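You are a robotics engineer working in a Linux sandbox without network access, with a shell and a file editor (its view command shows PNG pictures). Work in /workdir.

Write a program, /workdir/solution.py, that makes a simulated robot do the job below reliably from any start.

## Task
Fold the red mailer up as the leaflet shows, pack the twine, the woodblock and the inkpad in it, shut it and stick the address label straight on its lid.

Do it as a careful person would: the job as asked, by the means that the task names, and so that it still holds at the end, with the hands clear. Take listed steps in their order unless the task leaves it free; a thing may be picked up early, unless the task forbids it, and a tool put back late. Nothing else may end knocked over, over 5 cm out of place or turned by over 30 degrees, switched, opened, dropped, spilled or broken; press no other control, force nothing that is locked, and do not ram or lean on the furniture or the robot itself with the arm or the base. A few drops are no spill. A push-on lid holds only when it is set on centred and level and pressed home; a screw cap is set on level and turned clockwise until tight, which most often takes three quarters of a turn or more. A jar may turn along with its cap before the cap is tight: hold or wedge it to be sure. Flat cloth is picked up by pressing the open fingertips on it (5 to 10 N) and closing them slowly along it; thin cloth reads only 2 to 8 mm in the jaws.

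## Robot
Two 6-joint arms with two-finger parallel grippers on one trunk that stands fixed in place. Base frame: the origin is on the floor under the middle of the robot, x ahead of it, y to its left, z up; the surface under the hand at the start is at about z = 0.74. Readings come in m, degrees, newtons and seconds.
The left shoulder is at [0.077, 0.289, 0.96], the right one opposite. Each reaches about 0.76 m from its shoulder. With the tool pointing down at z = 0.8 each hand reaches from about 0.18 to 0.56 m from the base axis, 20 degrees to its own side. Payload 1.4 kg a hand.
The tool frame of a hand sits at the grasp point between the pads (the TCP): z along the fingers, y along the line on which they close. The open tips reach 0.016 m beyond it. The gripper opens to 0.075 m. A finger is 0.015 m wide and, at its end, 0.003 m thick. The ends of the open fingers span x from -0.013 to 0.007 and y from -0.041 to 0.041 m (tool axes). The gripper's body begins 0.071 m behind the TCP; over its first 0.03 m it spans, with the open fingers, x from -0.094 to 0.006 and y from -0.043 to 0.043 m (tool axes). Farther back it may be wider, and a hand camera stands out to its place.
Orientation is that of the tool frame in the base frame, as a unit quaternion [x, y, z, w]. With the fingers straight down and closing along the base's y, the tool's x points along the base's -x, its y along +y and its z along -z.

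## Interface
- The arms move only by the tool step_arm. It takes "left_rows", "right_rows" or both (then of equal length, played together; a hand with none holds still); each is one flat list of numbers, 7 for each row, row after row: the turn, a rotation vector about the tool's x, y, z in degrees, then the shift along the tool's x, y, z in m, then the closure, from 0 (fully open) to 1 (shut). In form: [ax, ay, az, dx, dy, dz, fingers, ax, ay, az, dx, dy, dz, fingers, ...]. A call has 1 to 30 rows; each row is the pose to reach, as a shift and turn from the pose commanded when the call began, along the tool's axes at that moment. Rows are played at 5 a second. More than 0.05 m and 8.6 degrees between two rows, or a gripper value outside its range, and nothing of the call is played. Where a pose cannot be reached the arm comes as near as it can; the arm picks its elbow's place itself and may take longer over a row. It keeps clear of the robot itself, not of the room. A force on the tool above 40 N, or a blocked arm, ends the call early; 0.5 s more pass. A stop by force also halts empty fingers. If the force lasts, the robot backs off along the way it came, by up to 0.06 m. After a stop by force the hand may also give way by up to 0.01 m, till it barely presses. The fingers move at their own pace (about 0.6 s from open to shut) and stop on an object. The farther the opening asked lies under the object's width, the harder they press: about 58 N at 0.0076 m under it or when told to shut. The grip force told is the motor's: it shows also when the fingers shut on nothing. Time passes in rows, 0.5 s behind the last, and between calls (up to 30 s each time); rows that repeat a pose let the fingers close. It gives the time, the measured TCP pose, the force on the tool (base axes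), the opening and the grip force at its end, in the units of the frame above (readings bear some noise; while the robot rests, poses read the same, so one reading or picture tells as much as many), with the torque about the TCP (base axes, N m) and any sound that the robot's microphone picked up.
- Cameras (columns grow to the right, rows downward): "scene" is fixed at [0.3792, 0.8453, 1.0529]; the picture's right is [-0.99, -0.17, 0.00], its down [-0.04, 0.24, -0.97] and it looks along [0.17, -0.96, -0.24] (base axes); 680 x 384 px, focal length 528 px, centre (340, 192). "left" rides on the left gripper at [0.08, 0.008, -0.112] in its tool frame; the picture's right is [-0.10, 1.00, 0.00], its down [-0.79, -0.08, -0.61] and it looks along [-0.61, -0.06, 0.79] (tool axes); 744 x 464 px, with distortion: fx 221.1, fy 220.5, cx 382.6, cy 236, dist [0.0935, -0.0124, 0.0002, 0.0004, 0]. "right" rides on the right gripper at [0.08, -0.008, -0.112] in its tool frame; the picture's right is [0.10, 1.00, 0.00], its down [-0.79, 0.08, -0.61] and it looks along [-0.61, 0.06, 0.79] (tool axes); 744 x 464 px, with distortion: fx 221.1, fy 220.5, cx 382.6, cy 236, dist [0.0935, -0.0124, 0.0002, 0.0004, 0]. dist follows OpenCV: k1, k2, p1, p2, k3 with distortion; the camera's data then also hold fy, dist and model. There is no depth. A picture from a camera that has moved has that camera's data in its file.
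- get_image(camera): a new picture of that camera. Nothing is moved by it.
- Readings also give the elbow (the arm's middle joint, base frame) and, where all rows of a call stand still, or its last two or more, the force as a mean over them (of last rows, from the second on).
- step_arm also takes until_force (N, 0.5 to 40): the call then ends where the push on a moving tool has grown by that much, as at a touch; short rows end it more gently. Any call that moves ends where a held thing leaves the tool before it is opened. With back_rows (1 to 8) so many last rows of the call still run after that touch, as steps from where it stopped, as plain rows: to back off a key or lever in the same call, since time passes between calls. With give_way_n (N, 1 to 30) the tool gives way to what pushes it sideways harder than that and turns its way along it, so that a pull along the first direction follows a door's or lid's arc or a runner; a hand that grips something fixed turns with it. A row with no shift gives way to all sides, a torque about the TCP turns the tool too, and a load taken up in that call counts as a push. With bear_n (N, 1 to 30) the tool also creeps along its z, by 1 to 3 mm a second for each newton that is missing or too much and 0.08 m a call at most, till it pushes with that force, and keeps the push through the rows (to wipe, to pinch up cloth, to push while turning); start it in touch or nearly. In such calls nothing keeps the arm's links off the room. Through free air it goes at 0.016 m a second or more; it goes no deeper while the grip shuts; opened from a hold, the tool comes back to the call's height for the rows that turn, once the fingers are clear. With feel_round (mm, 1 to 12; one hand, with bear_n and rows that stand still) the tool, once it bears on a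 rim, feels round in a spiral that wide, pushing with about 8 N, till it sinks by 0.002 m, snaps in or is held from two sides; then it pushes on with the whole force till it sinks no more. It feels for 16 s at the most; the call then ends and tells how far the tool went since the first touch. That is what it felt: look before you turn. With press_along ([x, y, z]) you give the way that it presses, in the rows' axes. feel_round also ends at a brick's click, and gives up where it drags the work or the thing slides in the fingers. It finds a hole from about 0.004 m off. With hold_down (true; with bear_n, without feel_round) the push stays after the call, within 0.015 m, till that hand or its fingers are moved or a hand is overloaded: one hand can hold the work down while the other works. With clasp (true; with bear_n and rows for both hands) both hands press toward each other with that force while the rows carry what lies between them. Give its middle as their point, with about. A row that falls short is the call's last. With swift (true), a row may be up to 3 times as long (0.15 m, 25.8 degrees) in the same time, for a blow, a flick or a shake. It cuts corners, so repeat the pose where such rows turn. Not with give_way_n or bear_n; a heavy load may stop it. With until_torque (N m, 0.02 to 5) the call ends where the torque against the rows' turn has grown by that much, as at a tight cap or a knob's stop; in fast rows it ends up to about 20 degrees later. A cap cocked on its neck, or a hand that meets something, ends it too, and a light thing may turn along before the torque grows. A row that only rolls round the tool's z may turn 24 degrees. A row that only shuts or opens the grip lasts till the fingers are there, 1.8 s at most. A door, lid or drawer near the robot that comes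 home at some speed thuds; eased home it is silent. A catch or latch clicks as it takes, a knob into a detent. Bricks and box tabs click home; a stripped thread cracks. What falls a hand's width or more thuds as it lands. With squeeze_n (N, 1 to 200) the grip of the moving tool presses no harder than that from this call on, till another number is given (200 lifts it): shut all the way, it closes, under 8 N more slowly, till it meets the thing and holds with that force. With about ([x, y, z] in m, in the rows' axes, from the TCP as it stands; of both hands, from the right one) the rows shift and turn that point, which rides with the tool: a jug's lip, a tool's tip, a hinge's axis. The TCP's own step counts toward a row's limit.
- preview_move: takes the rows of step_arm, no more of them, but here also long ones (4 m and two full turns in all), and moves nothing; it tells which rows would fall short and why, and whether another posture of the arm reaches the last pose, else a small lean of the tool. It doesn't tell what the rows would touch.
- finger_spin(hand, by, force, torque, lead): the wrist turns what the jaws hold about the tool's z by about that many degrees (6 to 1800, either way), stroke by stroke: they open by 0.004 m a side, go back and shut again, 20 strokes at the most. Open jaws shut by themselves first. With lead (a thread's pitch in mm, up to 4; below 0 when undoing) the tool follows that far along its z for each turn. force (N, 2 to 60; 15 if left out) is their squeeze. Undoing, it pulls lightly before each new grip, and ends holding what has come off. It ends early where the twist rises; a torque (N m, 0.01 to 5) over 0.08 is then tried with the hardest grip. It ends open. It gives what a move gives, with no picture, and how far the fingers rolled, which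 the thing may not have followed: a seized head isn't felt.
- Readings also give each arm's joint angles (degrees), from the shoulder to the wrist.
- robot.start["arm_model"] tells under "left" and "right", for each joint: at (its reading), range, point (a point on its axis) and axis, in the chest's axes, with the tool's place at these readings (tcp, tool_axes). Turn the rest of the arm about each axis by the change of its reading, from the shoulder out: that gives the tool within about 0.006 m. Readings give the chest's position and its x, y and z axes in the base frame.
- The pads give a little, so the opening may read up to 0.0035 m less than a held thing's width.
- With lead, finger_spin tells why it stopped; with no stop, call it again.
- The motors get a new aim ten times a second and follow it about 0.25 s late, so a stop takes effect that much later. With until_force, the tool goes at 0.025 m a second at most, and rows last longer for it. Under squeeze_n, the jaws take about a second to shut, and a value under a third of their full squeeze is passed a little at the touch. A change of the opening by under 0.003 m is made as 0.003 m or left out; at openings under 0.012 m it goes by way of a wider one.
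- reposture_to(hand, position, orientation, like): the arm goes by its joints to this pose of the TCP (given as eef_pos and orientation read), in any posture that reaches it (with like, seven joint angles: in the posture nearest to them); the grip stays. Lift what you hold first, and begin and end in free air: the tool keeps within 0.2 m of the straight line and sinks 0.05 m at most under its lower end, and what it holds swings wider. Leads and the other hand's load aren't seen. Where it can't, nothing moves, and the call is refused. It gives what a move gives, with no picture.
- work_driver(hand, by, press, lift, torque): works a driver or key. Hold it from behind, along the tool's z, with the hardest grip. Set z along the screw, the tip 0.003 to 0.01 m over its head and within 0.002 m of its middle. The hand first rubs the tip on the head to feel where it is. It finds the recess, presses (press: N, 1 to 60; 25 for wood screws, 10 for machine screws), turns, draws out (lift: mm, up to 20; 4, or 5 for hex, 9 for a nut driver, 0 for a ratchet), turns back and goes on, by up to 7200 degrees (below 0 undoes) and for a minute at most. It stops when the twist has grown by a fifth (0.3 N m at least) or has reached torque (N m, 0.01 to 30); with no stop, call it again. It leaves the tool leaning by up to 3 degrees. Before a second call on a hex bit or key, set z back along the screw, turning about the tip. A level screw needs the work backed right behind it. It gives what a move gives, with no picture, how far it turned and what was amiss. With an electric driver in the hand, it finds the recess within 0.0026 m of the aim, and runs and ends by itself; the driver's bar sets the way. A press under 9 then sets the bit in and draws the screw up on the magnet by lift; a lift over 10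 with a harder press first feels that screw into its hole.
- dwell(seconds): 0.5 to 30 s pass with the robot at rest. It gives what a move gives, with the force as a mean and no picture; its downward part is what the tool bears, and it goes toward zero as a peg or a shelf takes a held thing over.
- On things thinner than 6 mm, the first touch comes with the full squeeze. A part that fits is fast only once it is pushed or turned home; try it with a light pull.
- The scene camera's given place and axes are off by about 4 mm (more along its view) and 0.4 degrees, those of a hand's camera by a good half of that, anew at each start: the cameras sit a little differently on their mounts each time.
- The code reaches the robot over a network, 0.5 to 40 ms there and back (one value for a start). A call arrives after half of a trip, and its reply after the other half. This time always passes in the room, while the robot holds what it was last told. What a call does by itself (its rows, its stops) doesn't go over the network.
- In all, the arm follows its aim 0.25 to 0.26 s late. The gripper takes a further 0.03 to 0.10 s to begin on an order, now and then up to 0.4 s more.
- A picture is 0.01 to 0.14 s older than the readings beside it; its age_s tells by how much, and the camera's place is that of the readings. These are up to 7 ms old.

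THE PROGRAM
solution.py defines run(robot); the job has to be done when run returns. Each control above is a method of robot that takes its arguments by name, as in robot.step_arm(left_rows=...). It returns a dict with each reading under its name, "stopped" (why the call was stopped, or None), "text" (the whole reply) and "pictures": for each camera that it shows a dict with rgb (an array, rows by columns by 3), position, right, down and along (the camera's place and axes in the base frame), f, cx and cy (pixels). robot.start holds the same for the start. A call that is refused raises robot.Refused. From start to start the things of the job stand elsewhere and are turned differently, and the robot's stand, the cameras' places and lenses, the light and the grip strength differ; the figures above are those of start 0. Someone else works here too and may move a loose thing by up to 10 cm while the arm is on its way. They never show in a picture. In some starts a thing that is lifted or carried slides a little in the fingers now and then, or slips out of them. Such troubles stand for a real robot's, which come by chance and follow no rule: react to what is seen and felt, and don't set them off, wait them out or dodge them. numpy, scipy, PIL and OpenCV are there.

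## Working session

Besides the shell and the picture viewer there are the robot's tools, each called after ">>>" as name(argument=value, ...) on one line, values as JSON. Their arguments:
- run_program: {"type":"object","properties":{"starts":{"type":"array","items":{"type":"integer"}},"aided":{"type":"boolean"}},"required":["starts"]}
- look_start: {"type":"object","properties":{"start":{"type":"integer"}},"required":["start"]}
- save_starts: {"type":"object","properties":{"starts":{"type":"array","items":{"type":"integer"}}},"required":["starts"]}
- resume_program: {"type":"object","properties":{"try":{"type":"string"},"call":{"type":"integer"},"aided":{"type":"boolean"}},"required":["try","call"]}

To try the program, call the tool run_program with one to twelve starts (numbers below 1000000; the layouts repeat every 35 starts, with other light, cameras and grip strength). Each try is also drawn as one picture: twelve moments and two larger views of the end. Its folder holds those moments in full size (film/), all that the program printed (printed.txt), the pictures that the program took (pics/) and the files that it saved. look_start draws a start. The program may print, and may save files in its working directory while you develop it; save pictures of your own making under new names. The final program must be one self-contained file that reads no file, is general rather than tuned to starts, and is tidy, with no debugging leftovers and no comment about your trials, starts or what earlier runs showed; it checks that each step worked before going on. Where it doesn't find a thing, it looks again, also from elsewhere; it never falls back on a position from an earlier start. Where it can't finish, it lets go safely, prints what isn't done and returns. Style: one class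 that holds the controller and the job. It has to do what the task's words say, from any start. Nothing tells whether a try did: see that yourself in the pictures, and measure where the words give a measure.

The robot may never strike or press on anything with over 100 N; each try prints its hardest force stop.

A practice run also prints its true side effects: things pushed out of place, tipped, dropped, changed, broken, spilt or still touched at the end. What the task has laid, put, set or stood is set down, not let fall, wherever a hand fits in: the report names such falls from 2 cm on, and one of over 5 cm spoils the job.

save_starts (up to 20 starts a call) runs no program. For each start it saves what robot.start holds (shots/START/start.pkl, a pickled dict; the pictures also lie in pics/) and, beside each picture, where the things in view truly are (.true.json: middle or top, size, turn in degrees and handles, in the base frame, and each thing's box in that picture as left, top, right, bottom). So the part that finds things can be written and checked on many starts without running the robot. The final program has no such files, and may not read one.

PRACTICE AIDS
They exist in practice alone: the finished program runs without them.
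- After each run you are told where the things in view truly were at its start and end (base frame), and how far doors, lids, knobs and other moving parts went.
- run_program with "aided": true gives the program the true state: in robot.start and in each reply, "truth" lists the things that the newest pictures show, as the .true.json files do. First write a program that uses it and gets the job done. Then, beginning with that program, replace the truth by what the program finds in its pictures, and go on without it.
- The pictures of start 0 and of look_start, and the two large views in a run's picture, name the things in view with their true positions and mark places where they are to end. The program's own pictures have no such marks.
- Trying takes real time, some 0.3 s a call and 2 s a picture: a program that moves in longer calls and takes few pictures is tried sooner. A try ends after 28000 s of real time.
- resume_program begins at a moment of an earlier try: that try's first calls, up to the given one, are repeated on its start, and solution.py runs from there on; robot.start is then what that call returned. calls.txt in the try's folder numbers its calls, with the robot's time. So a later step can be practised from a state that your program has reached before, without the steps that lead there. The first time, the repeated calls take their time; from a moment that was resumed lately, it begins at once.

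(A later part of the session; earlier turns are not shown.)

```bash
cd /workdir && cat src/00_head.py src/01_model.py src/10_core.py
```

```text
import re

import cv2
import numpy as np
from scipy.linalg import block_diag
from scipy.spatial.transform import Rotation

HANDS = LEFT, RIGHT = "left", "right"
SIDE = {"left": 1.0, "right": -1.0}
OTHER = {"left": "right", "right": "left"}
DOWN = np.diag([-1.0, 1.0, -1.0])
UP = np.array([0.0, 0.0, 1.0])
TABLE = 0.74
OPEN = 0.075
TIP = np.array([0.0, 0.0, 0.0155])

# Arm: joint ranges (degrees), joint stiffness (N m a degree) and link lengths (m).
Q_LOW = np.array([-148.0, -88.0, 2.0, -88.0, 2.0, -118.0])
Q_HIGH = np.array([173.0, 118.0, 175.0, 88.0, 178.0, 118.0])
STIFFNESS = np.radians([250.0, 330.0, 270.0, 20.0, 18.0, 12.0])
SLACK = np.array([0.03, 0.03, 0.03, 0.1, 0.1, 0.1])
FLEX = 0.12
JOINT_LEVER = np.array([0.45, 0.4, 0.4, 0.25, 0.2, 0.2])
SHOULDER, UPPER, FORE, FORE_OFF, WRIST, HAND, HAND_OFF = 0.0202, 0.264, 0.2448, 0.06, 0.0735, 0.1668, 0.044


def rot(axis, degrees):
    """Rotation matrix about "x", "y", "z" or a given unit vector."""
    if isinstance(axis, str):
        axis = np.eye(3)["xyz".index(axis)]
    return cv2.Rodrigues(np.radians(degrees) * np.asarray(axis, float))[0]


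def pose(p=(0.0, 0.0, 0.0), R=None):
    T = np.eye(4)
    T[:3, 3] = p
    if R is not None:
        T[:3, :3] = R
    return T


def inv(T):
    return pose(-T[:3, :3].T @ T[:3, 3], T[:3, :3].T)


def apply(T, points):
    return np.asarray(points, float) @ T[:3, :3].T + T[:3, 3]


def raised(T, height):
    return pose(height * UP) @ T


def cos_sin(degrees):
    return np.array([np.cos(np.radians(degrees)), np.sin(np.radians(degrees))])


def turn_of(R):
    """Rotation vector in degrees."""
    return Rotation.from_matrix(R[:3, :3]).as_rotvec(degrees=True)


def turned(vector):
    """Rotation matrix of a rotation vector in degrees."""
    return cv2.Rodrigues(np.radians(np.asarray(vector, float)))[0]


def unit(v):
    v = np.asarray(v, float)
    return v / np.linalg.norm(v, axis=-1, keepdims=True)


def wrap(degrees, period=360.0):
    return (degrees + period / 2) % period - period / 2


def blend(A, B, t):
    return pose(A[:3, 3] + t * (B[:3, 3] - A[:3, 3]), A[:3, :3] @ turned(t * turn_of(inv(A) @ B)))


def arm_base(hand):
    return np.array([0.06, 0.3 * SIDE[hand], 0.96])


def arm_chain(hand, q):
    """Points on the six joint axes, the axes, and the tool's pose."""
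    s = SIDE[hand]
    R = rot("z", -s * q[0])
    points, axes = [arm_base(hand)], [-s * UP]
    for link, angle in (([SHOULDER, 0, 0], q[1]), ([0, 0, UPPER], q[2]), ([-FORE_OFF, 0, FORE], q[3])):
        points.append(points[-1] + R @ link)
        axes.append(R[:, 1])
        R = R @ rot("y", angle)
    points += [points[-1] + WRIST * R[:, 2]] * 2
    axes.append(-s * R[:, 0])
    R = R @ rot("x", -s * (q[4] - 90))
    axes.append(-s * R[:, 2])
    R = R @ rot("z", -s * q[5])
    return np.array(points), np.array(axes), pose(points[-1] + R @ [HAND_OFF, 0, HAND], R)


def arm_angles(hand, T):
    """Joint angles for a tool pose, and how many degrees they stay inside their ranges."""
    s = SIDE[hand]
    wrist = apply(T, [-HAND_OFF, 0, -HAND]) - arm_base(hand)
    heading = np.degrees(np.arctan2(wrist[1], wrist[0]))
    R = rot("z", -heading) @ T[:3, :3]
    pitch = np.degrees(np.arctan2(R[0, 2], R[2, 2])) % 360
    swing = np.degrees(np.arcsin(np.clip(-R[1, 2], -1, 1)))
    roll = np.degrees(np.arctan2(R[1, 0], R[1, 1]))
    out = np.hypot(*wrist[:2]) - SHOULDER - WRIST * np.sin(np.radians(pitch))
    up = wrist[2] - WRIST * np.cos(np.radians(pitch))
    fore = np.hypot(FORE, FORE_OFF)
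    cosine = (out ** 2 + up ** 2 - UPPER ** 2 - fore ** 2) / (2 * UPPER * fore)
    bend = np.arccos(np.clip(cosine, -1, 1))
    lift = np.degrees(np.arctan2(out, up) - np.arctan2(fore * np.sin(bend), UPPER + fore * np.cos(bend)))
    elbow = np.degrees(bend + np.arctan2(FORE_OFF, FORE))
    q = np.array([-s * heading, lift, elbow, pitch - lift - elbow, 90 - s * swing, -s * roll])
    margin = min((q - Q_LOW).min(), (Q_HIGH - q).min(), np.degrees(bend) - 12 - 100 * max(cosine - 1, 0))
    return q, margin


def hand_axes(heading, lean=0.0, tilt=0.0):
    """Tool orientation. The gripper's bulge faces the heading; lean swings the fingertips toward the heading,
    tilt swings them to its left."""
    return rot("z", heading) @ rot("x", tilt) @ rot("y", -lean) @ DOWN


def hand_balls(gap):
    """Balls (x, y, z, radius in tool axes) that cover fingers, gripper body and camera."""
    balls = [(x, side * (gap * 500 + r / 2), z, r) for side in (-1, 1) for x, z, r in
             ((0, 8, 7), (-5, -8, 11), (-5, -28, 13), (-24, -28, 13), (-6, -54, 17), (-30, -54, 17), (-55, -56, 16),
              (-80, -64, 16))]
    balls += [(x, y, -80, 17) for x in (-8, -32, -56, -80) for y in (-29, 0, 29)]
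    balls += [(-44, 0, z, 32) for z in (-105, -135, -165, -195)] + [(-85, 0, -100, 20)]
    balls += [(x, 0, -122, 10) for x in (0, 20, 40, 60)] + [(86, 0, -121, 22)]
    return np.array(balls) / 1000


def arm_balls(hand, tip, gap):
    """Balls that cover a hand with its fingertips at a pose, its wrist and its forearm."""
    tool = tip @ pose(-TIP)
    points, axes, _ = arm_chain(hand, arm_angles(hand, tool)[0])
    balls = hand_balls(gap)
    out = SIDE[hand] * axes[4]
    wrist = [(*(points[4] + 0.06 * out), 0.038), (*((points[3] + points[4]) / 2 + 0.04 * out), 0.035)]
    wrist += [(*(points[3] + t * (points[2] - points[3])), 0.042) for t in (0, 0.2, 0.4, 0.6)]
    return np.r_[np.c_[apply(tool, balls[:, :3]), balls[:, 3]], wrist]


def block_gap(balls, frame, half):
    """Distance from each ball to a block with the given half sizes."""
    beyond = np.abs(apply(inv(frame), balls[..., :3])) - half
    return np.linalg.norm(beyond.clip(0), axis=-1) + beyond.max(-1).clip(None, 0) - balls[..., 3]


def ball_gap(a, b):
    return (np.linalg.norm(a[..., None, :3] - b[:, :3], axis=-1) - b[:, 3]).min(-1) - a[..., 3]


TRUNK = (pose([0.055, 0, 0.848]), np.array([0.115, 0.5, 0.033]))


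CARD = 0.003


def mailer_panels():
    """The flat blank in mm (x to the right, y toward the lid): parent, a point on the crease, its axis, outline."""
    def both(half):
        return half + [(-x, y) for x, y in half[::-1]]

    ear = [(85, 59), (135, 60), (137.1, 63), (137.1, 96.5), (112.5, 110.4), (85, 112.2)]
    panels = {
        "base": (None, (0, 0), (1, 0), both([(88, -56.5), (88, 56.5)])),
        "front": ("base", (0, -56.5), (-1, 0), both([(85, -114), (85, -56.5)])),
        "back": ("base", (0, 56.5), (1, 0), both([(85, 56.5), (85, 114)])),
        "lid": ("back", (0, 114), (1, 0), both([(77, 114), (77, 224)])),
        "tuck": ("lid", (0, 224), (1, 0), both([(72, 224), (72, 255), (69.5, 265), (62, 272.3), (52, 275)])),
    }
    sided = {
        "front ear": ("front", 84.8, [(x, -y) for x, y in ear[::-1]]),
        "back ear": ("back", 84.8, ear),
        "outer": ("base", 88.2, [(88, -57.8), (146.2, -57.8), (146.2, 57.8), (88, 57.8)]),
        "top": ("{} outer", 146.2, [(146.2, -53.5), (153, -53.5), (153, 53.5), (146.2, 53.5)]),
        "inner": ("{} top", 153, [(153, -53.5), (209, -50.5), (209, 50.5), (153, 53.5)]),
        "wing": ("lid", 77, [(77, 116.5), (90, 121), (100, 128.2), (110, 139.2), (118, 150.5), (125.9, 164.5),
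                             (125.9, 200.5), (77, 217.5)]),
    }
    for side, s in (("left", -1), ("right", 1)):
        for name, (parent, x, outline) in sided.items():
            panels[f"{side} {name}"] = (parent.format(side), (s * x, 0), (0, -s),
                                        [(s * u, v) for u, v in outline[::s]])
    return {name: (parent, np.array([*at, 0]) / 1000, np.array([*axis, 0.0]), np.array(outline) / 1000)
            for name, (parent, at, axis, outline) in panels.items()}


PANELS = mailer_panels()
CREASES = list(PANELS)[1:]


def lineage(name):
    """A panel and the panels that carry it, without the base."""
    return [] if name == "base" else [name] + lineage(PANELS[name][0])


def panel_frames(box, angles):
    """For each panel, the pose that takes flat blank coordinates to the room."""
    frames = {"base": box}
    for name in CREASES:
        parent, at, axis, _ = PANELS[name]
        R = rot(axis, angles.get(name, 0.0))
        frames[name] = frames[parent] @ pose(at - R @ at, R)
    return frames


def outline_normals(outline):
    step = np.roll(outline, -1, 0) - outline
    return unit(np.c_[step[:, 1], -step[:, 0]])


def beyond_outline(outline, points):
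    """How far plane points lie outside a convex outline (below 0: inside)."""
    normals = outline_normals(outline)
    return (points[..., :2] @ normals.T - (outline * normals).sum(1)).max(-1)


def panel_gap(balls, name, frame):
    local = apply(inv(frame), balls[..., :3])
    return np.hypot(beyond_outline(PANELS[name][3], local).clip(0), local[..., 2]) - balls[..., 3] - CARD / 2


def blank_gap(box, points):
    """How far points lie outside the flat blank, seen from above."""
    local = apply(inv(box), points)
    return np.min([beyond_outline(panel[3], local) for panel in PANELS.values()], axis=0)


def edge_samples(spacing=0.005):
    """Points along the panels' edges: panel, place, outward normal, whether the edge is a cut one."""
    samples = []
    for name, (_, _, _, outline) in PANELS.items():
        for a, b, n in zip(outline, np.roll(outline, -1, 0), outline_normals(outline)):
            count = int(np.linalg.norm(b - a) / spacing)
            for t in (np.arange(count) + 0.5) / max(count, 1):
                p = a + t * (b - a)
                notch = name == "front" and abs(p[0]) < 0.013 and n[1] < -0.9
                tab = abs(p[0]) > 0.2085 and 0.016 < abs(p[1]) < 0.044
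                joined = any(beyond_outline(PANELS[o][3], p + 0.0008 * n) < 0 for o in PANELS if o != name)
                if not (notch or tab):
                    samples.append((name, [*p, 0], [*n, 0], not joined))
    slot = [((80, y), (1, 0)) for y in (22, 27, 32, 37)] + [((85.3, y), (-1, 0)) for y in (22, 27, 32, 37)]
    for p, n in slot + [((82.6, 18), (0, 1)), ((82.6, 41.5), (0, -1))]:
        samples += [("base", [a * p[0] / 1000, b * p[1] / 1000, 0], [a * n[0], b * n[1], 0], True)
                    for a in (-1, 1) for b in (-1, 1)]
    return [np.array(column) for column in zip(*samples)]


EDGE_PANEL, EDGE_POINT, EDGE_NORMAL, EDGE_CUT = edge_samples()
EDGE_INDEX = np.array([list(PANELS).index(name) for name in EDGE_PANEL])


def first_hit(frames, eye, points):
    """Along the rays from the eye through points: the nearest panel's index and its distance (1 at the point)."""
    nearest, index = np.full(points.shape[:-1], np.inf), np.full(points.shape[:-1], -1)
    for i, (name, T) in enumerate(frames.items()):
        start, way = apply(inv(T), eye), (points - eye) @ T[:3, :3]
        for face in (-CARD / 2, CARD / 2):
            t = (face - start[2]) / np.where(np.abs(way[..., 2]) < 1e-9, 1e-9, way[..., 2])
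            hit = (t > 0) & (t < nearest) & (beyond_outline(PANELS[name][3], start + t[..., None] * way) < 1e-4)
            nearest[hit], index[hit] = t[hit], i
    return index, nearest


def project(view, points):
    """Pixels of room points; NaN for points that the camera cannot see."""
    local = apply(inv(view["pose"]), points)
    flat = local[..., :2] / np.where(local[..., 2:] > 0.01, local[..., 2:], np.nan)
    r2 = (flat ** 2).sum(-1, keepdims=True)
    k1, k2, p1, p2, k3 = view["dist"]
    gain = np.where(r2 < 4.5, 1 + r2 * (k1 + r2 * (k2 + r2 * k3)), np.nan)
    skew = np.array([p2, p1])
    return (flat * (gain + 2 * (flat @ skew)[..., None]) + r2 * skew) * view["focal"] + view["centre"]


def rays(view, pixels):
    K = np.array([[view["focal"][0], 0, view["centre"][0]], [0, view["focal"][1], view["centre"][1]], [0, 0, 1]])
    pixels = np.asarray(pixels, float)
    flat = cv2.undistortPointsIter(pixels.reshape(-1, 1, 2), K, view["dist"], None, None, (3, 30, 1e-6))[:, 0]
    return (np.c_[flat, np.ones(len(flat))] @ view["pose"][:3, :3].T).reshape(*pixels.shape[:-1], 3)


def on_level(view, pixels, z):
    """Where the rays through pixels meet the level plane at height z."""
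    eye, way = view["pose"][:3, 3], rays(view, pixels)
    return eye + way * (z - eye[2]) / np.minimum(way[..., 2:], -1e-3)


def sample(image, pixels):
    """Image values at pixels given as a 2-D grid; 0 outside the picture."""
    pixels = np.nan_to_num(pixels, nan=-9).clip(-9, 9999).astype(np.float32)
    return cv2.remap(image, pixels[..., 0], pixels[..., 1], cv2.INTER_LINEAR)


def make_view(picture, balance):
    rgb = cv2.GaussianBlur(picture["rgb"] * np.float32(balance), (0, 0), 0.6)
    R = Rotation.from_matrix(np.c_[picture["right"], picture["down"], picture["along"]]).as_matrix()
    return {"rgb": rgb, "pose": pose(picture["position"], R), "centre": np.array([picture["cx"], picture["cy"]]) - 0.5,
            "focal": np.array([picture["f"], picture.get("fy", picture["f"])]),
            "dist": np.asarray(picture.get("dist", np.zeros(5)), float)}


def redness(rgb):
    """About 0.45 on the card and under 0.2 on wood, paper and the robot."""
    return (rgb[..., 0] - rgb[..., 1]) / (rgb[..., 0] + rgb[..., 1] + 12)


def is_card(rgb):
    return (redness(rgb) > 0.27) & (rgb[..., 2] > 0.66 * rgb[..., 1] - 4)


class Job:
    def __init__(self, robot):
        self.robot = robot
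        self.now = robot.start
        self.cmd = {hand: self.read(hand) for hand in HANDS}
        self.gap = dict.fromkeys(HANDS, OPEN)
        self.mirror = 1
        self.blocks = {"trunk": TRUNK}
        self.things, self.sites, self.seated = {}, {}, {}
        self.map = dict.fromkeys(("edge", "low", "tall"), np.ones(MAP.shape[:2]))
        self.balance = {}
        self.x = np.r_[ARM_USUAL, ARM_USUAL, np.zeros(12 + len(CREASES))]
        self.cov = np.diag(np.r_[ARM_SPREAD, ARM_SPREAD, [0.4] * 3, [4, 4, 8], [0.1] * (6 + len(CREASES))] ** 2)

    # ------------------------------------------------------------------ moving

    def read(self, hand):
        return pose(self.now[f"{hand}_eef_pos"], Rotation.from_quat(self.now[f"{hand}_orientation"]).as_matrix())

    def real(self, hand, reading):
        """The fingertips' real pose for a tool pose as the motors have it."""
        return true_tool(hand, self.x[PART[hand]], arm_angles(hand, reading)[0]) @ pose(TIP)

    def as_read(self, hand, tip):
        """The tool pose that the motors must have for the fingertips to be at a real pose."""
        reading = tip @ pose(-TIP)
        for _ in range(3):
            q = arm_angles(hand, reading)[0]
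            reading = tip @ pose(-TIP) @ inv(true_tool(hand, self.x[PART[hand]], q)) @ arm_chain(hand, q)[2]
        return reading

    def tip(self, hand):
        return self.real(hand, self.read(hand))

    def aim(self, hand):
        return self.real(hand, self.cmd[hand])

    def pushing(self, hand, tip, force, point=None):
        """Where to aim the fingertips so that the soft joints leave them at a pose, pushing with a force."""
        q = arm_angles(hand, self.as_read(hand, tip))[0]
< truncated lines 361-438 >
...{name: block_gap(balls, placed(self.things[name]), [*THINGS[name][3][0][0].max(0), 0.018])
                     for name in GOODS if name in self.things})
        gaps.update({name: panel_gap(balls, name, T) for name, T in panel_frames(self.box(), self.angles()).items()})
        gaps["arm"] = ball_gap(balls, arm_balls(other, self.tip(other), self.gap[other]))
        gaps["table"] = balls[..., 2] - balls[..., 3] - TABLE
        return gaps

    def clearance(self, hand, tips, gap, but=(), load=(-0.03, 0.0)):
        """For each pose, the arm's least distance from an obstacle. load: how far ahead a held ball is, its radius."""
        balls = np.array([[*arm_balls(hand, tip, gap), [*apply(tip, [0, 0, load[0]]), load[1]]] for tip in tips])
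        return np.min([gaps for name, gaps in self.gaps(hand, balls).items() if name not in but], axis=0).min(1)

    def ease(self, hand, tips, gap, but=()):
        """How much room each of some poses leaves, to obstacles and (2 mm for a degree) to the joints' limits."""
        return np.minimum(self.clearance(hand, tips, gap, but), [0.002 * self.margin(hand, tip) for tip in tips])

    def route(self, hand, goal, gap, **options):
        """Fingertip poses along a short way to a goal that keeps clear of all that is known."""
        ends = [self.aim(hand), goal]
        first, last = (arm_angles(hand, T @ pose(-TIP))[0] for T in ends)
        at_ends = self.clearance(hand, ends, gap, **options)

        def trace(*knots):
            steps = [a + t * (b - a) for a, b in zip(knots, knots[1:])
                     for t in np.linspace(0, 1, int(np.abs((b - a) * JOINT_LEVER).sum() / 2) + 2)[1:]]
            tips = np.array([arm_chain(hand, q)[2] @ pose(TIP) for q in steps])
            needed = np.min([np.minimum(c + 0.15 * np.linalg.norm(tips[:, :3, 3] - T[:3, 3], axis=1), 0.025)
                             for c, T in zip(at_ends, ends)], axis=0)
            return tips if (self.clearance(hand, tips, gap, **options) > needed - 0.003).all() else None

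        rng = np.random.default_rng(0)
        ways = [[first, last]]
        for spread in np.linspace(0.03, 1, 700):
            shares = np.sort(rng.uniform(-0.2, 1.2, rng.integers(1, 3))).clip(0, 1)
            vias = [first + t * (last - first) + spread * rng.normal([0, -20, 0, 0, 0, 0], 25) for t in shares]
            ways.append([first, *np.clip(vias, Q_LOW + [9, 9, 30, 9, 9, 9], Q_HIGH - 9), last])
        for knots in sorted(ways, key=lambda way: np.linalg.norm(np.diff(way, axis=0) * JOINT_LEVER, axis=1).sum()):
            if len(knots) == 2 or self.clearance(hand, [arm_chain(hand, q)[2] @ pose(TIP) for q in knots[1:-1]],
                                                 gap, **options).min() > min(*at_ends, 0.025):
                tips = trace(*knots)
                if tips is not None:
                    return [*tips[1:-1:2], goal]
        raise Trouble(f"there is no free way for the {hand} hand")

    def go(self, hand, goal, gap=0.0):
        """Travel through free air."""
        for _ in range(3):
            if self.move(hand, *[(tip, gap) for tip in self.route(hand, goal, max(gap, self.gap[hand]))]):
                return
        raise Trouble(f"the {hand} hand is held up on its way")

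    def park(self, *hands):
        """Take hands out of the way, to where their cameras overlook the table."""
        for hand in hands:
            self.go(hand, pose([0.29, 0.34 * SIDE[hand], 0.94], hand_axes(-55 * SIDE[hand], 15)))

    def let_go(self, hand, gap, back=0.05):
        """Stop pushing, open the fingers and draw them straight back."""
        self.move(hand, (self.tip(hand), gap), None, self.tip(hand) @ pose([0, 0, -back]), speed=0.12)

    def lift(self, *hands, height=0.025):
        self.play({hand: [raised(self.tip(hand), height)] for hand in hands})

    def press(self, hand, tip, force=18.0):
        """Set the shut fingertips on the card and bear down on it."""
        self.go(hand, raised(tip, 0.012))
        self.settle(hand, raised(tip, 0.012))
        self.move(hand, raised(tip, -0.002), None, self.pushing(hand, tip, -force * UP), speed=0.05)

    # ------------------------------------------------------------------ seeing

    def view(self, camera, picture=None):
        picture = picture or self.robot.get_image(camera=camera)["pictures"][camera]
        if camera not in self.balance:
            view = make_view(picture, 1)
            rgb = sample(view["rgb"], project(view, ground_grid((0.48, -0.05), 0.25, 0.01, TABLE)))
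            ratio = WOOD / np.median(np.r_[rgb[is_wood(rgb) & (rgb[..., 0] < 250)], [WOOD]], axis=0)
            self.balance[camera] = ratio / ratio[0]
        view = make_view(picture, self.balance[camera])
        view.update(camera=camera, given=view["pose"], slack=np.full(6, 0.01), robot=robot_mask(view["rgb"]))
        if camera in HANDS:
            view["q"] = arm_angles(camera, self.read(camera))[0]
            view["lag"] = arm_angles(camera, self.cmd[camera])[0] - view["q"]
            view["slack"] = SLACK + 0.1 * np.abs(view["lag"])
        view["pose"] = self.camera_pose(view, self.x)
        view["straight"] = straighten(view)
        return view

    @staticmethod
    def camera_pose(view, x):
        e = x[PART[view["camera"]]]
        if view["camera"] == "scene":
            return view["given"] @ pose(e[3:] / 1000, turned(e[:3]))
        mount = camera_mount(view["camera"]) @ pose(e[9:12] / 1000, turned(e[6:9]))
        return true_tool(view["camera"], e, view["q"] - FLEX * view["lag"]) @ mount

    def box(self, x=None):
        """The mailer's frame: the middle of its base, halfway through the card."""
        e = (self.x if x is None else x)[PART["box"]]
        return pose(e[3:] / 1000, turned([e[0], e[1], 0]) @ rot("z", e[2]))

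    def angles(self, x=None):
        return dict(zip(CREASES, (self.x if x is None else x)[56:]))

    def forget(self, index, spread, value=None):
        self.cov[index, :] = self.cov[:, index] = 0
        self.cov[index, index] = spread ** 2
        if value is not None:
            self.x[index] = value

    def expect(self, crease, angle, spread):
        self.forget(CREASE_AT[crease], spread, angle)

    def box_moved(self, mm, degrees, place=None):
        """Widen the doubt about where the mailer lies, around a new place (x, y, yaw) if one is given."""
        if place is not None:
            self.x[PART["box"]] = 0, 0, place[2], 1000 * place[0], 1000 * place[1], 1000 * (TABLE + CARD / 2)
        for index, spread in zip(range(50, 56), (0.05, 0.05, degrees, mm, mm, 0.1)):
            self.forget(index, spread)

    def find_edges(self, view, frames, reach):
        """Match the model's outline with the picture. Gives samples, their room points, found pixels, normals."""
        eye = view["pose"][:3, 3]
        T = np.array([frames[name] for name in EDGE_PANEL])
        middle = np.einsum("nij,nj->ni", T[:, :3, :3], EDGE_POINT) + T[:, :3, 3]
        out, face = np.einsum("nij,nj->ni", T[:, :3, :3], EDGE_NORMAL), T[:, :3, 2]
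        along = np.cross(face, out)
        aside = unit(np.cross(along, middle - eye))
        aside *= np.sign((aside * out).sum(1))[:, None]
        facing = np.sign(((eye - middle) * face).sum(1))
        points = middle + face * CARD / 2 * np.where(EDGE_CUT, facing, np.sign((aside * face).sum(1)))[:, None]
        pixel = np.linalg.norm(points - eye, axis=1) / view["focal"][0]
        hits, depths = first_hit(frames, eye, points + aside * pixel[:, None] * np.array([-1.5, 1.5, 3.5])[:, None, None])
        cut_shows = EDGE_CUT & (-facing * (aside * face).sum(1) * CARD > pixel) & (depths[1] > 0.97)
        inner_faces = np.array([apply(inv(frame), eye)[2] > 0 for frame in frames.values()] + [False])
        deeper = (facing < 0) & inner_faces[hits[2]]
        clear = (hits[0] == EDGE_INDEX) & ((hits[1:] < 0).all(0) | cut_shows | deeper | EDGE_CUT & (hits == 0).all(0))
        at = project(view, points)
        tangent = unit(project(view, points + 0.001 * along) - at)
        normal = np.c_[tangent[:, 1], -tangent[:, 0]]
        normal *= np.sign(((project(view, points + 0.001 * aside) - at) * normal).sum(1))[:, None]
        steps = np.arange(-reach - 2, reach + 2.01, 0.5)
        across = at[:, None] + steps[:, None] * normal[:, None]
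        strip = sample(view["rgb"], across)
        level = strip[..., 0] - np.where(deeper, 2.4, 1.25)[:, None] * strip[..., 1]
        ends = is_card(strip)[:, :-8] & (level[:, 7:-1] < 0.62 * level[:, :-8]) & (strip[:, 8:, 0] > 0)
        before, fall, after = (level[:, k:k - 8] - level[:, k + 2:k - 6] for k in (2, 3, 4))
        peaks = ends & (fall > 5) & (fall >= before) & (fall > after) & (sample(view["robot"], across)[:, 8:] == 0)
        best = np.arange(len(at)), (peaks * fall / (1 + (steps[4:-4] / reach) ** 2)).argmax(1)
        good = clear & peaks[best]
        shift = steps[best[1] + 4] + 0.25 * (after - before)[best] / np.maximum((2 * fall - before - after)[best], 1e-6)
        return np.flatnonzero(good), points[good], (at + shift[:, None] * normal)[good], normal[good]

    def edge_equations(self, view, x, reach):
        """Misses of the model's outline in a picture (pixels), and how they change with the estimate."""
        view["pose"] = camera = self.camera_pose(view, x)
        frames = panel_frames(self.box(x), self.angles(x))
        found, points, pixels, normals = self.find_edges(view, frames, reach)
        at = project(view, points)
        slope = np.stack([((project(view, points + 1e-4 * d) - at) * normals).sum(1) / 1e-4 for d in np.eye(3)], 1)
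        J = np.zeros((len(found), len(x)))
        part = PART[view["camera"]]
        for k in range(part.start, part.stop):
            nudged = self.camera_pose(view, x + 0.01 * (np.arange(len(x)) == k))
            J[:, k] = ((apply(camera @ inv(nudged), points) - points) * slope).sum(1) / 0.01
        J[:, 50:53] = np.radians(np.cross(points - frames["base"][:3, 3], slope))
        J[:, 53:56] = slope / 1000
        for name in CREASES:
            _, hinge, axis, _ = PANELS[name]
            carried = np.isin(EDGE_PANEL[found], [n for n in CREASES if name in lineage(n)])
            swing = np.cross(frames[name][:3, :3] @ axis, points - apply(frames[name], hinge))
            J[:, CREASE_AT[name]] = carried * np.radians((swing * slope).sum(1))
        trust = np.where(EDGE_CUT[found], 1.0, 0.5)
        return np.nan_to_num(((pixels - at) * normals).sum(1) * trust), np.nan_to_num(J * trust[:, None])

    def fit(self, views, reach=12):
        """Update the estimate with pictures of the mailer. Returns how many edge points agree with it.

        Each picture has six more unknowns of its own, for how the arm's joints give at that moment."""
        size, parts = len(self.x), [PART[view["camera"]].start + np.arange(6) for view in views]
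        prior = np.linalg.inv(block_diag(self.cov, *(np.diag(view["slack"] ** 2) for view in views)))
        known = np.r_[self.x, np.zeros(6 * len(views))]
        mixes = np.array([np.eye(size, len(known))] * len(views))
        for i, part in enumerate(parts):
            mixes[i, part, size + 6 * i + np.arange(6)] = 1
        x = known.copy()
        for span in [r for r in (32, 32, 20, 12, 12, 7, 4, 3, 3) if r <= reach]:
            equations = [self.edge_equations(view, mix @ x, span) for view, mix in zip(views, mixes)]
            misses = np.concatenate([miss for miss, _ in equations])
            J = np.concatenate([slopes @ mix for (_, slopes), mix in zip(equations, mixes)])
            weights = 1 / (max(0.6, span / 5) ** 2 + misses ** 2) / 4
            information = prior + J.T @ (weights[:, None] * J)
            x += np.linalg.solve(information, J.T @ (weights * misses) + prior @ (known - x))
        self.x, self.cov = x[:size], np.linalg.inv(information)[:size, :size]
        self.fitted = x[size:], misses  # dev
        for view, mix in zip(views, mixes):
            view["pose"] = self.camera_pose(view, mix @ x)
        return int((np.abs(misses) < 1).sum())

    def likeness(self, views, x):
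        frames = panel_frames(self.box(x), self.angles(x))
        return sum(overlap(view, frames) for view in views)

    def climb(self, views, x, ranges, rounds):
        """Search some entries of an estimate (index: lowest and highest value) for the silhouette that fits best."""
        rng, index = np.random.default_rng(0), list(ranges)
        low, high = np.reshape(list(ranges.values()), (-1, 2)).T
        best = self.likeness(views, x)
        for size in np.geomspace(0.5, 0.015, rounds * len(index)):
            trial = x.copy()
            step = size * (high - low) * rng.normal(size=len(index)) * rng.random(len(index)) ** 2
            trial[index] = np.clip(x[index] + step, low, high)
            score = self.likeness(views, trial)
            if score > best + 3:
                x, best = trial, score
        return x, best

    def look(self, *cameras, scan=()):
        """Take pictures and update the estimate: first by the silhouette, which finds a mailer that was moved and
        the creases to scan (name, lowest and highest angle), then by the edges."""
        views = [self.view(camera) for camera in cameras or HANDS]
        steady = [view for view in views if view["slack"].max() < 0.45] or views
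        creases = {CREASE_AT[crease]: limits for crease, *limits in scan}
        x, best = self.climb(steady, self.x, creases, 60)
        shifts = {index: (x[index] - far, x[index] + far) for index, far in ((52, 35), (53, 110), (54, 110))}
        moved, score = self.climb(steady, x, {**creases, **shifts}, 150)
        self.gain = score - best  # dev
        if 10 < np.abs(moved - x)[52:55] @ [3, 1, 1] < (score - best - 100) / 12:
            x = moved
            self.box_moved(4, 2, place_of(self.box(x)))
        for crease in set(CREASES) - set(self.flat_panels()):
            self.cov[CREASE_AT[crease], CREASE_AT[crease]] += 1 if abs(self.angles()[crease]) < 5 else 9
        for crease, _, _ in scan:
            self.expect(crease, x[CREASE_AT[crease]], 4)
        self.fit(views)
        return views

    def at(self, point, heading=0.0, lean=0.0, tilt=0.0, frame=None):
        """A fingertip pose from mailer coordinates in mm, mirrored left to right if the work is."""
        if self.mirror < 0:
            heading, tilt = 180 - heading, -tilt
        frame = self.box() if frame is None else frame
        return frame @ pose(np.multiply(point, [self.mirror, 1, 1]) / 1000, hand_axes(heading, lean, tilt))

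    def lid(self, back, angle):
        """The lid's frame: the middle of its crease, z along the lid, y out of its outer face."""
        return panel_frames(self.box(), {"back": back, "lid": angle})["lid"] @ pose([0, 0.114, 0], rot("x", -90))

    def way(self, vector):
        """A direction or force from mailer axes, mirrored likewise."""
        return self.box()[:3, :3] @ np.multiply(vector, [self.mirror, 1, 1])
```

```bash
cd /workdir && sed -n 38,122p src/10_core.py
```

```text
    def pushing(self, hand, tip, force, point=None):
        """Where to aim the fingertips so that the soft joints leave them at a pose, pushing with a force."""
        q = arm_angles(hand, self.as_read(hand, tip))[0]
        points, axes, _ = arm_chain(hand, q)
        torques = (axes * np.cross((tip[:3, 3] if point is None else point) - points, force)).sum(1)
        return self.real(hand, arm_chain(hand, q + torques / STIFFNESS)[2])

    def ahead(self, hand, tip):
        """Where to aim the fingertips so that they get to a pose if they trail their aim as they do now."""
        lag = self.aim(hand)[:3, 3] - self.tip(hand)[:3, 3]
        return pose(lag * min(1.0, 0.022 / (np.linalg.norm(lag) + 1e-9))) @ tip

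    def margin(self, hand, tip):
        return arm_angles(hand, self.as_read(hand, tip))[1]

    def rows_to(self, hand, stations, speed):
        """Rows (motor pose, gap) through stations: fingertip poses, or (pose, gap) pairs."""
        rows, last, gap = [], self.cmd[hand], self.gap[hand]
        for station in stations:
            tip, new_gap = station if isinstance(station, tuple) else (station, gap)
            goal = last if tip is None else self.as_read(hand, tip)
            step = inv(last) @ goal
            count = int(max(np.linalg.norm(step[:3, 3]) * 5 / speed, np.linalg.norm(turn_of(step)) / 8.3)) + 1
            rows += [(blend(last, goal, t), gap + t * (new_gap - gap)) for t in np.arange(1, count + 1) / count]
            last, gap = goal, new_gap
        if min(arm_angles(hand, T)[1] for T, _ in rows) < min(0.5, arm_angles(hand, self.cmd[hand])[1] - 0.2):
            raise Trouble(f"the {hand} arm cannot reach that far")
        return rows

    def play(self, paths, speed=0.24, carrying=False):
        """Move hands through their stations together. Returns whether all of it was played."""
        rows = {hand: self.rows_to(hand, stations, speed) for hand, stations in paths.items()}
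        length = max(map(len, rows.values()))
        rows = {hand: own + own[-1:] * (length - len(own)) for hand, own in rows.items()}
        for first in range(0, length, 30):
            flat, begin = {}, dict(self.cmd)
            for hand, own in rows.items():
                steps = [(inv(begin[hand]) @ T, gap) for T, gap in own[first:first + 30]]
                flat[f"{hand}_rows"] = [float(v) for D, gap in steps
                                        for v in (*turn_of(D), *D[:3, 3], np.clip(1 - gap / OPEN, 0, 1))]
                self.cmd[hand], self.gap[hand] = own[first:first + 30][-1]
            self.now = self.robot.step_arm(**flat)
            if self.now["stopped"] or "out of reach" in self.now["text"]:
                self.cmd = {hand: self.read(hand) for hand in HANDS}
                row = re.search(r"in row (\d+).*left the tool", self.now["text"])
                if carrying or not row:
                    return False
                # Card that gives way between the fingers ends a call too; both hands then take up their aims again.
                rest = {hand: rows[hand][min(first + int(row[1]), length) - 1:] if hand in rows
                        else [(begin[hand], self.gap[hand])] for hand in HANDS}
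                return self.play({hand: [(self.real(hand, T), gap) for T, gap in rest[hand]] for hand in HANDS})
        return True

    def move(self, hand, *stations, **options):
        return self.play({hand: stations}, **options)

    def fingers(self, hand, gap, **options):
        self.move(hand, (None, gap), None, **options)

    def wait(self, seconds):
        self.now = self.robot.dwell(seconds=seconds)

    def settle(self, hand, tip):
        """Make up for what the joints fall short of a pose in free air."""
        for _ in range(3):
            miss = inv(self.tip(hand)) @ tip
            if np.linalg.norm(miss[:3, 3]) < 0.0025 and np.linalg.norm(turn_of(miss)) < 1.5:
                break
            self.move(hand, self.aim(hand) @ blend(np.eye(4), miss, 0.8))

    def room_gaps(self, balls):
        """For each fixed obstacle, its distance from each ball."""
        gaps = {name: block_gap(balls, *block) for name, block in self.blocks.items()}
        gaps["tall"] = map_value(self.map["tall"], balls) - balls[..., 3] + 0.3 * (balls[..., 2] - TABLE)
        return gaps

    def gaps(self, hand, balls):
        """For each obstacle, its distance from each of an arm's balls."""
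        other = OTHER[hand]
        gaps = self.room_gaps(balls)
        gaps.update({name: block_gap(balls, placed(self.things[name]), [*THINGS[name][3][0][0].max(0), 0.018])
                     for name in GOODS if name in self.things})
        gaps.update({name: panel_gap(balls, name, T) for name, T in panel_frames(self.box(), self.angles()).items()})
        gaps["arm"] = ball_gap(balls, arm_balls(other, self.tip(other), self.gap[other]))
        gaps["table"] = balls[..., 2] - balls[..., 3] - TABLE
```

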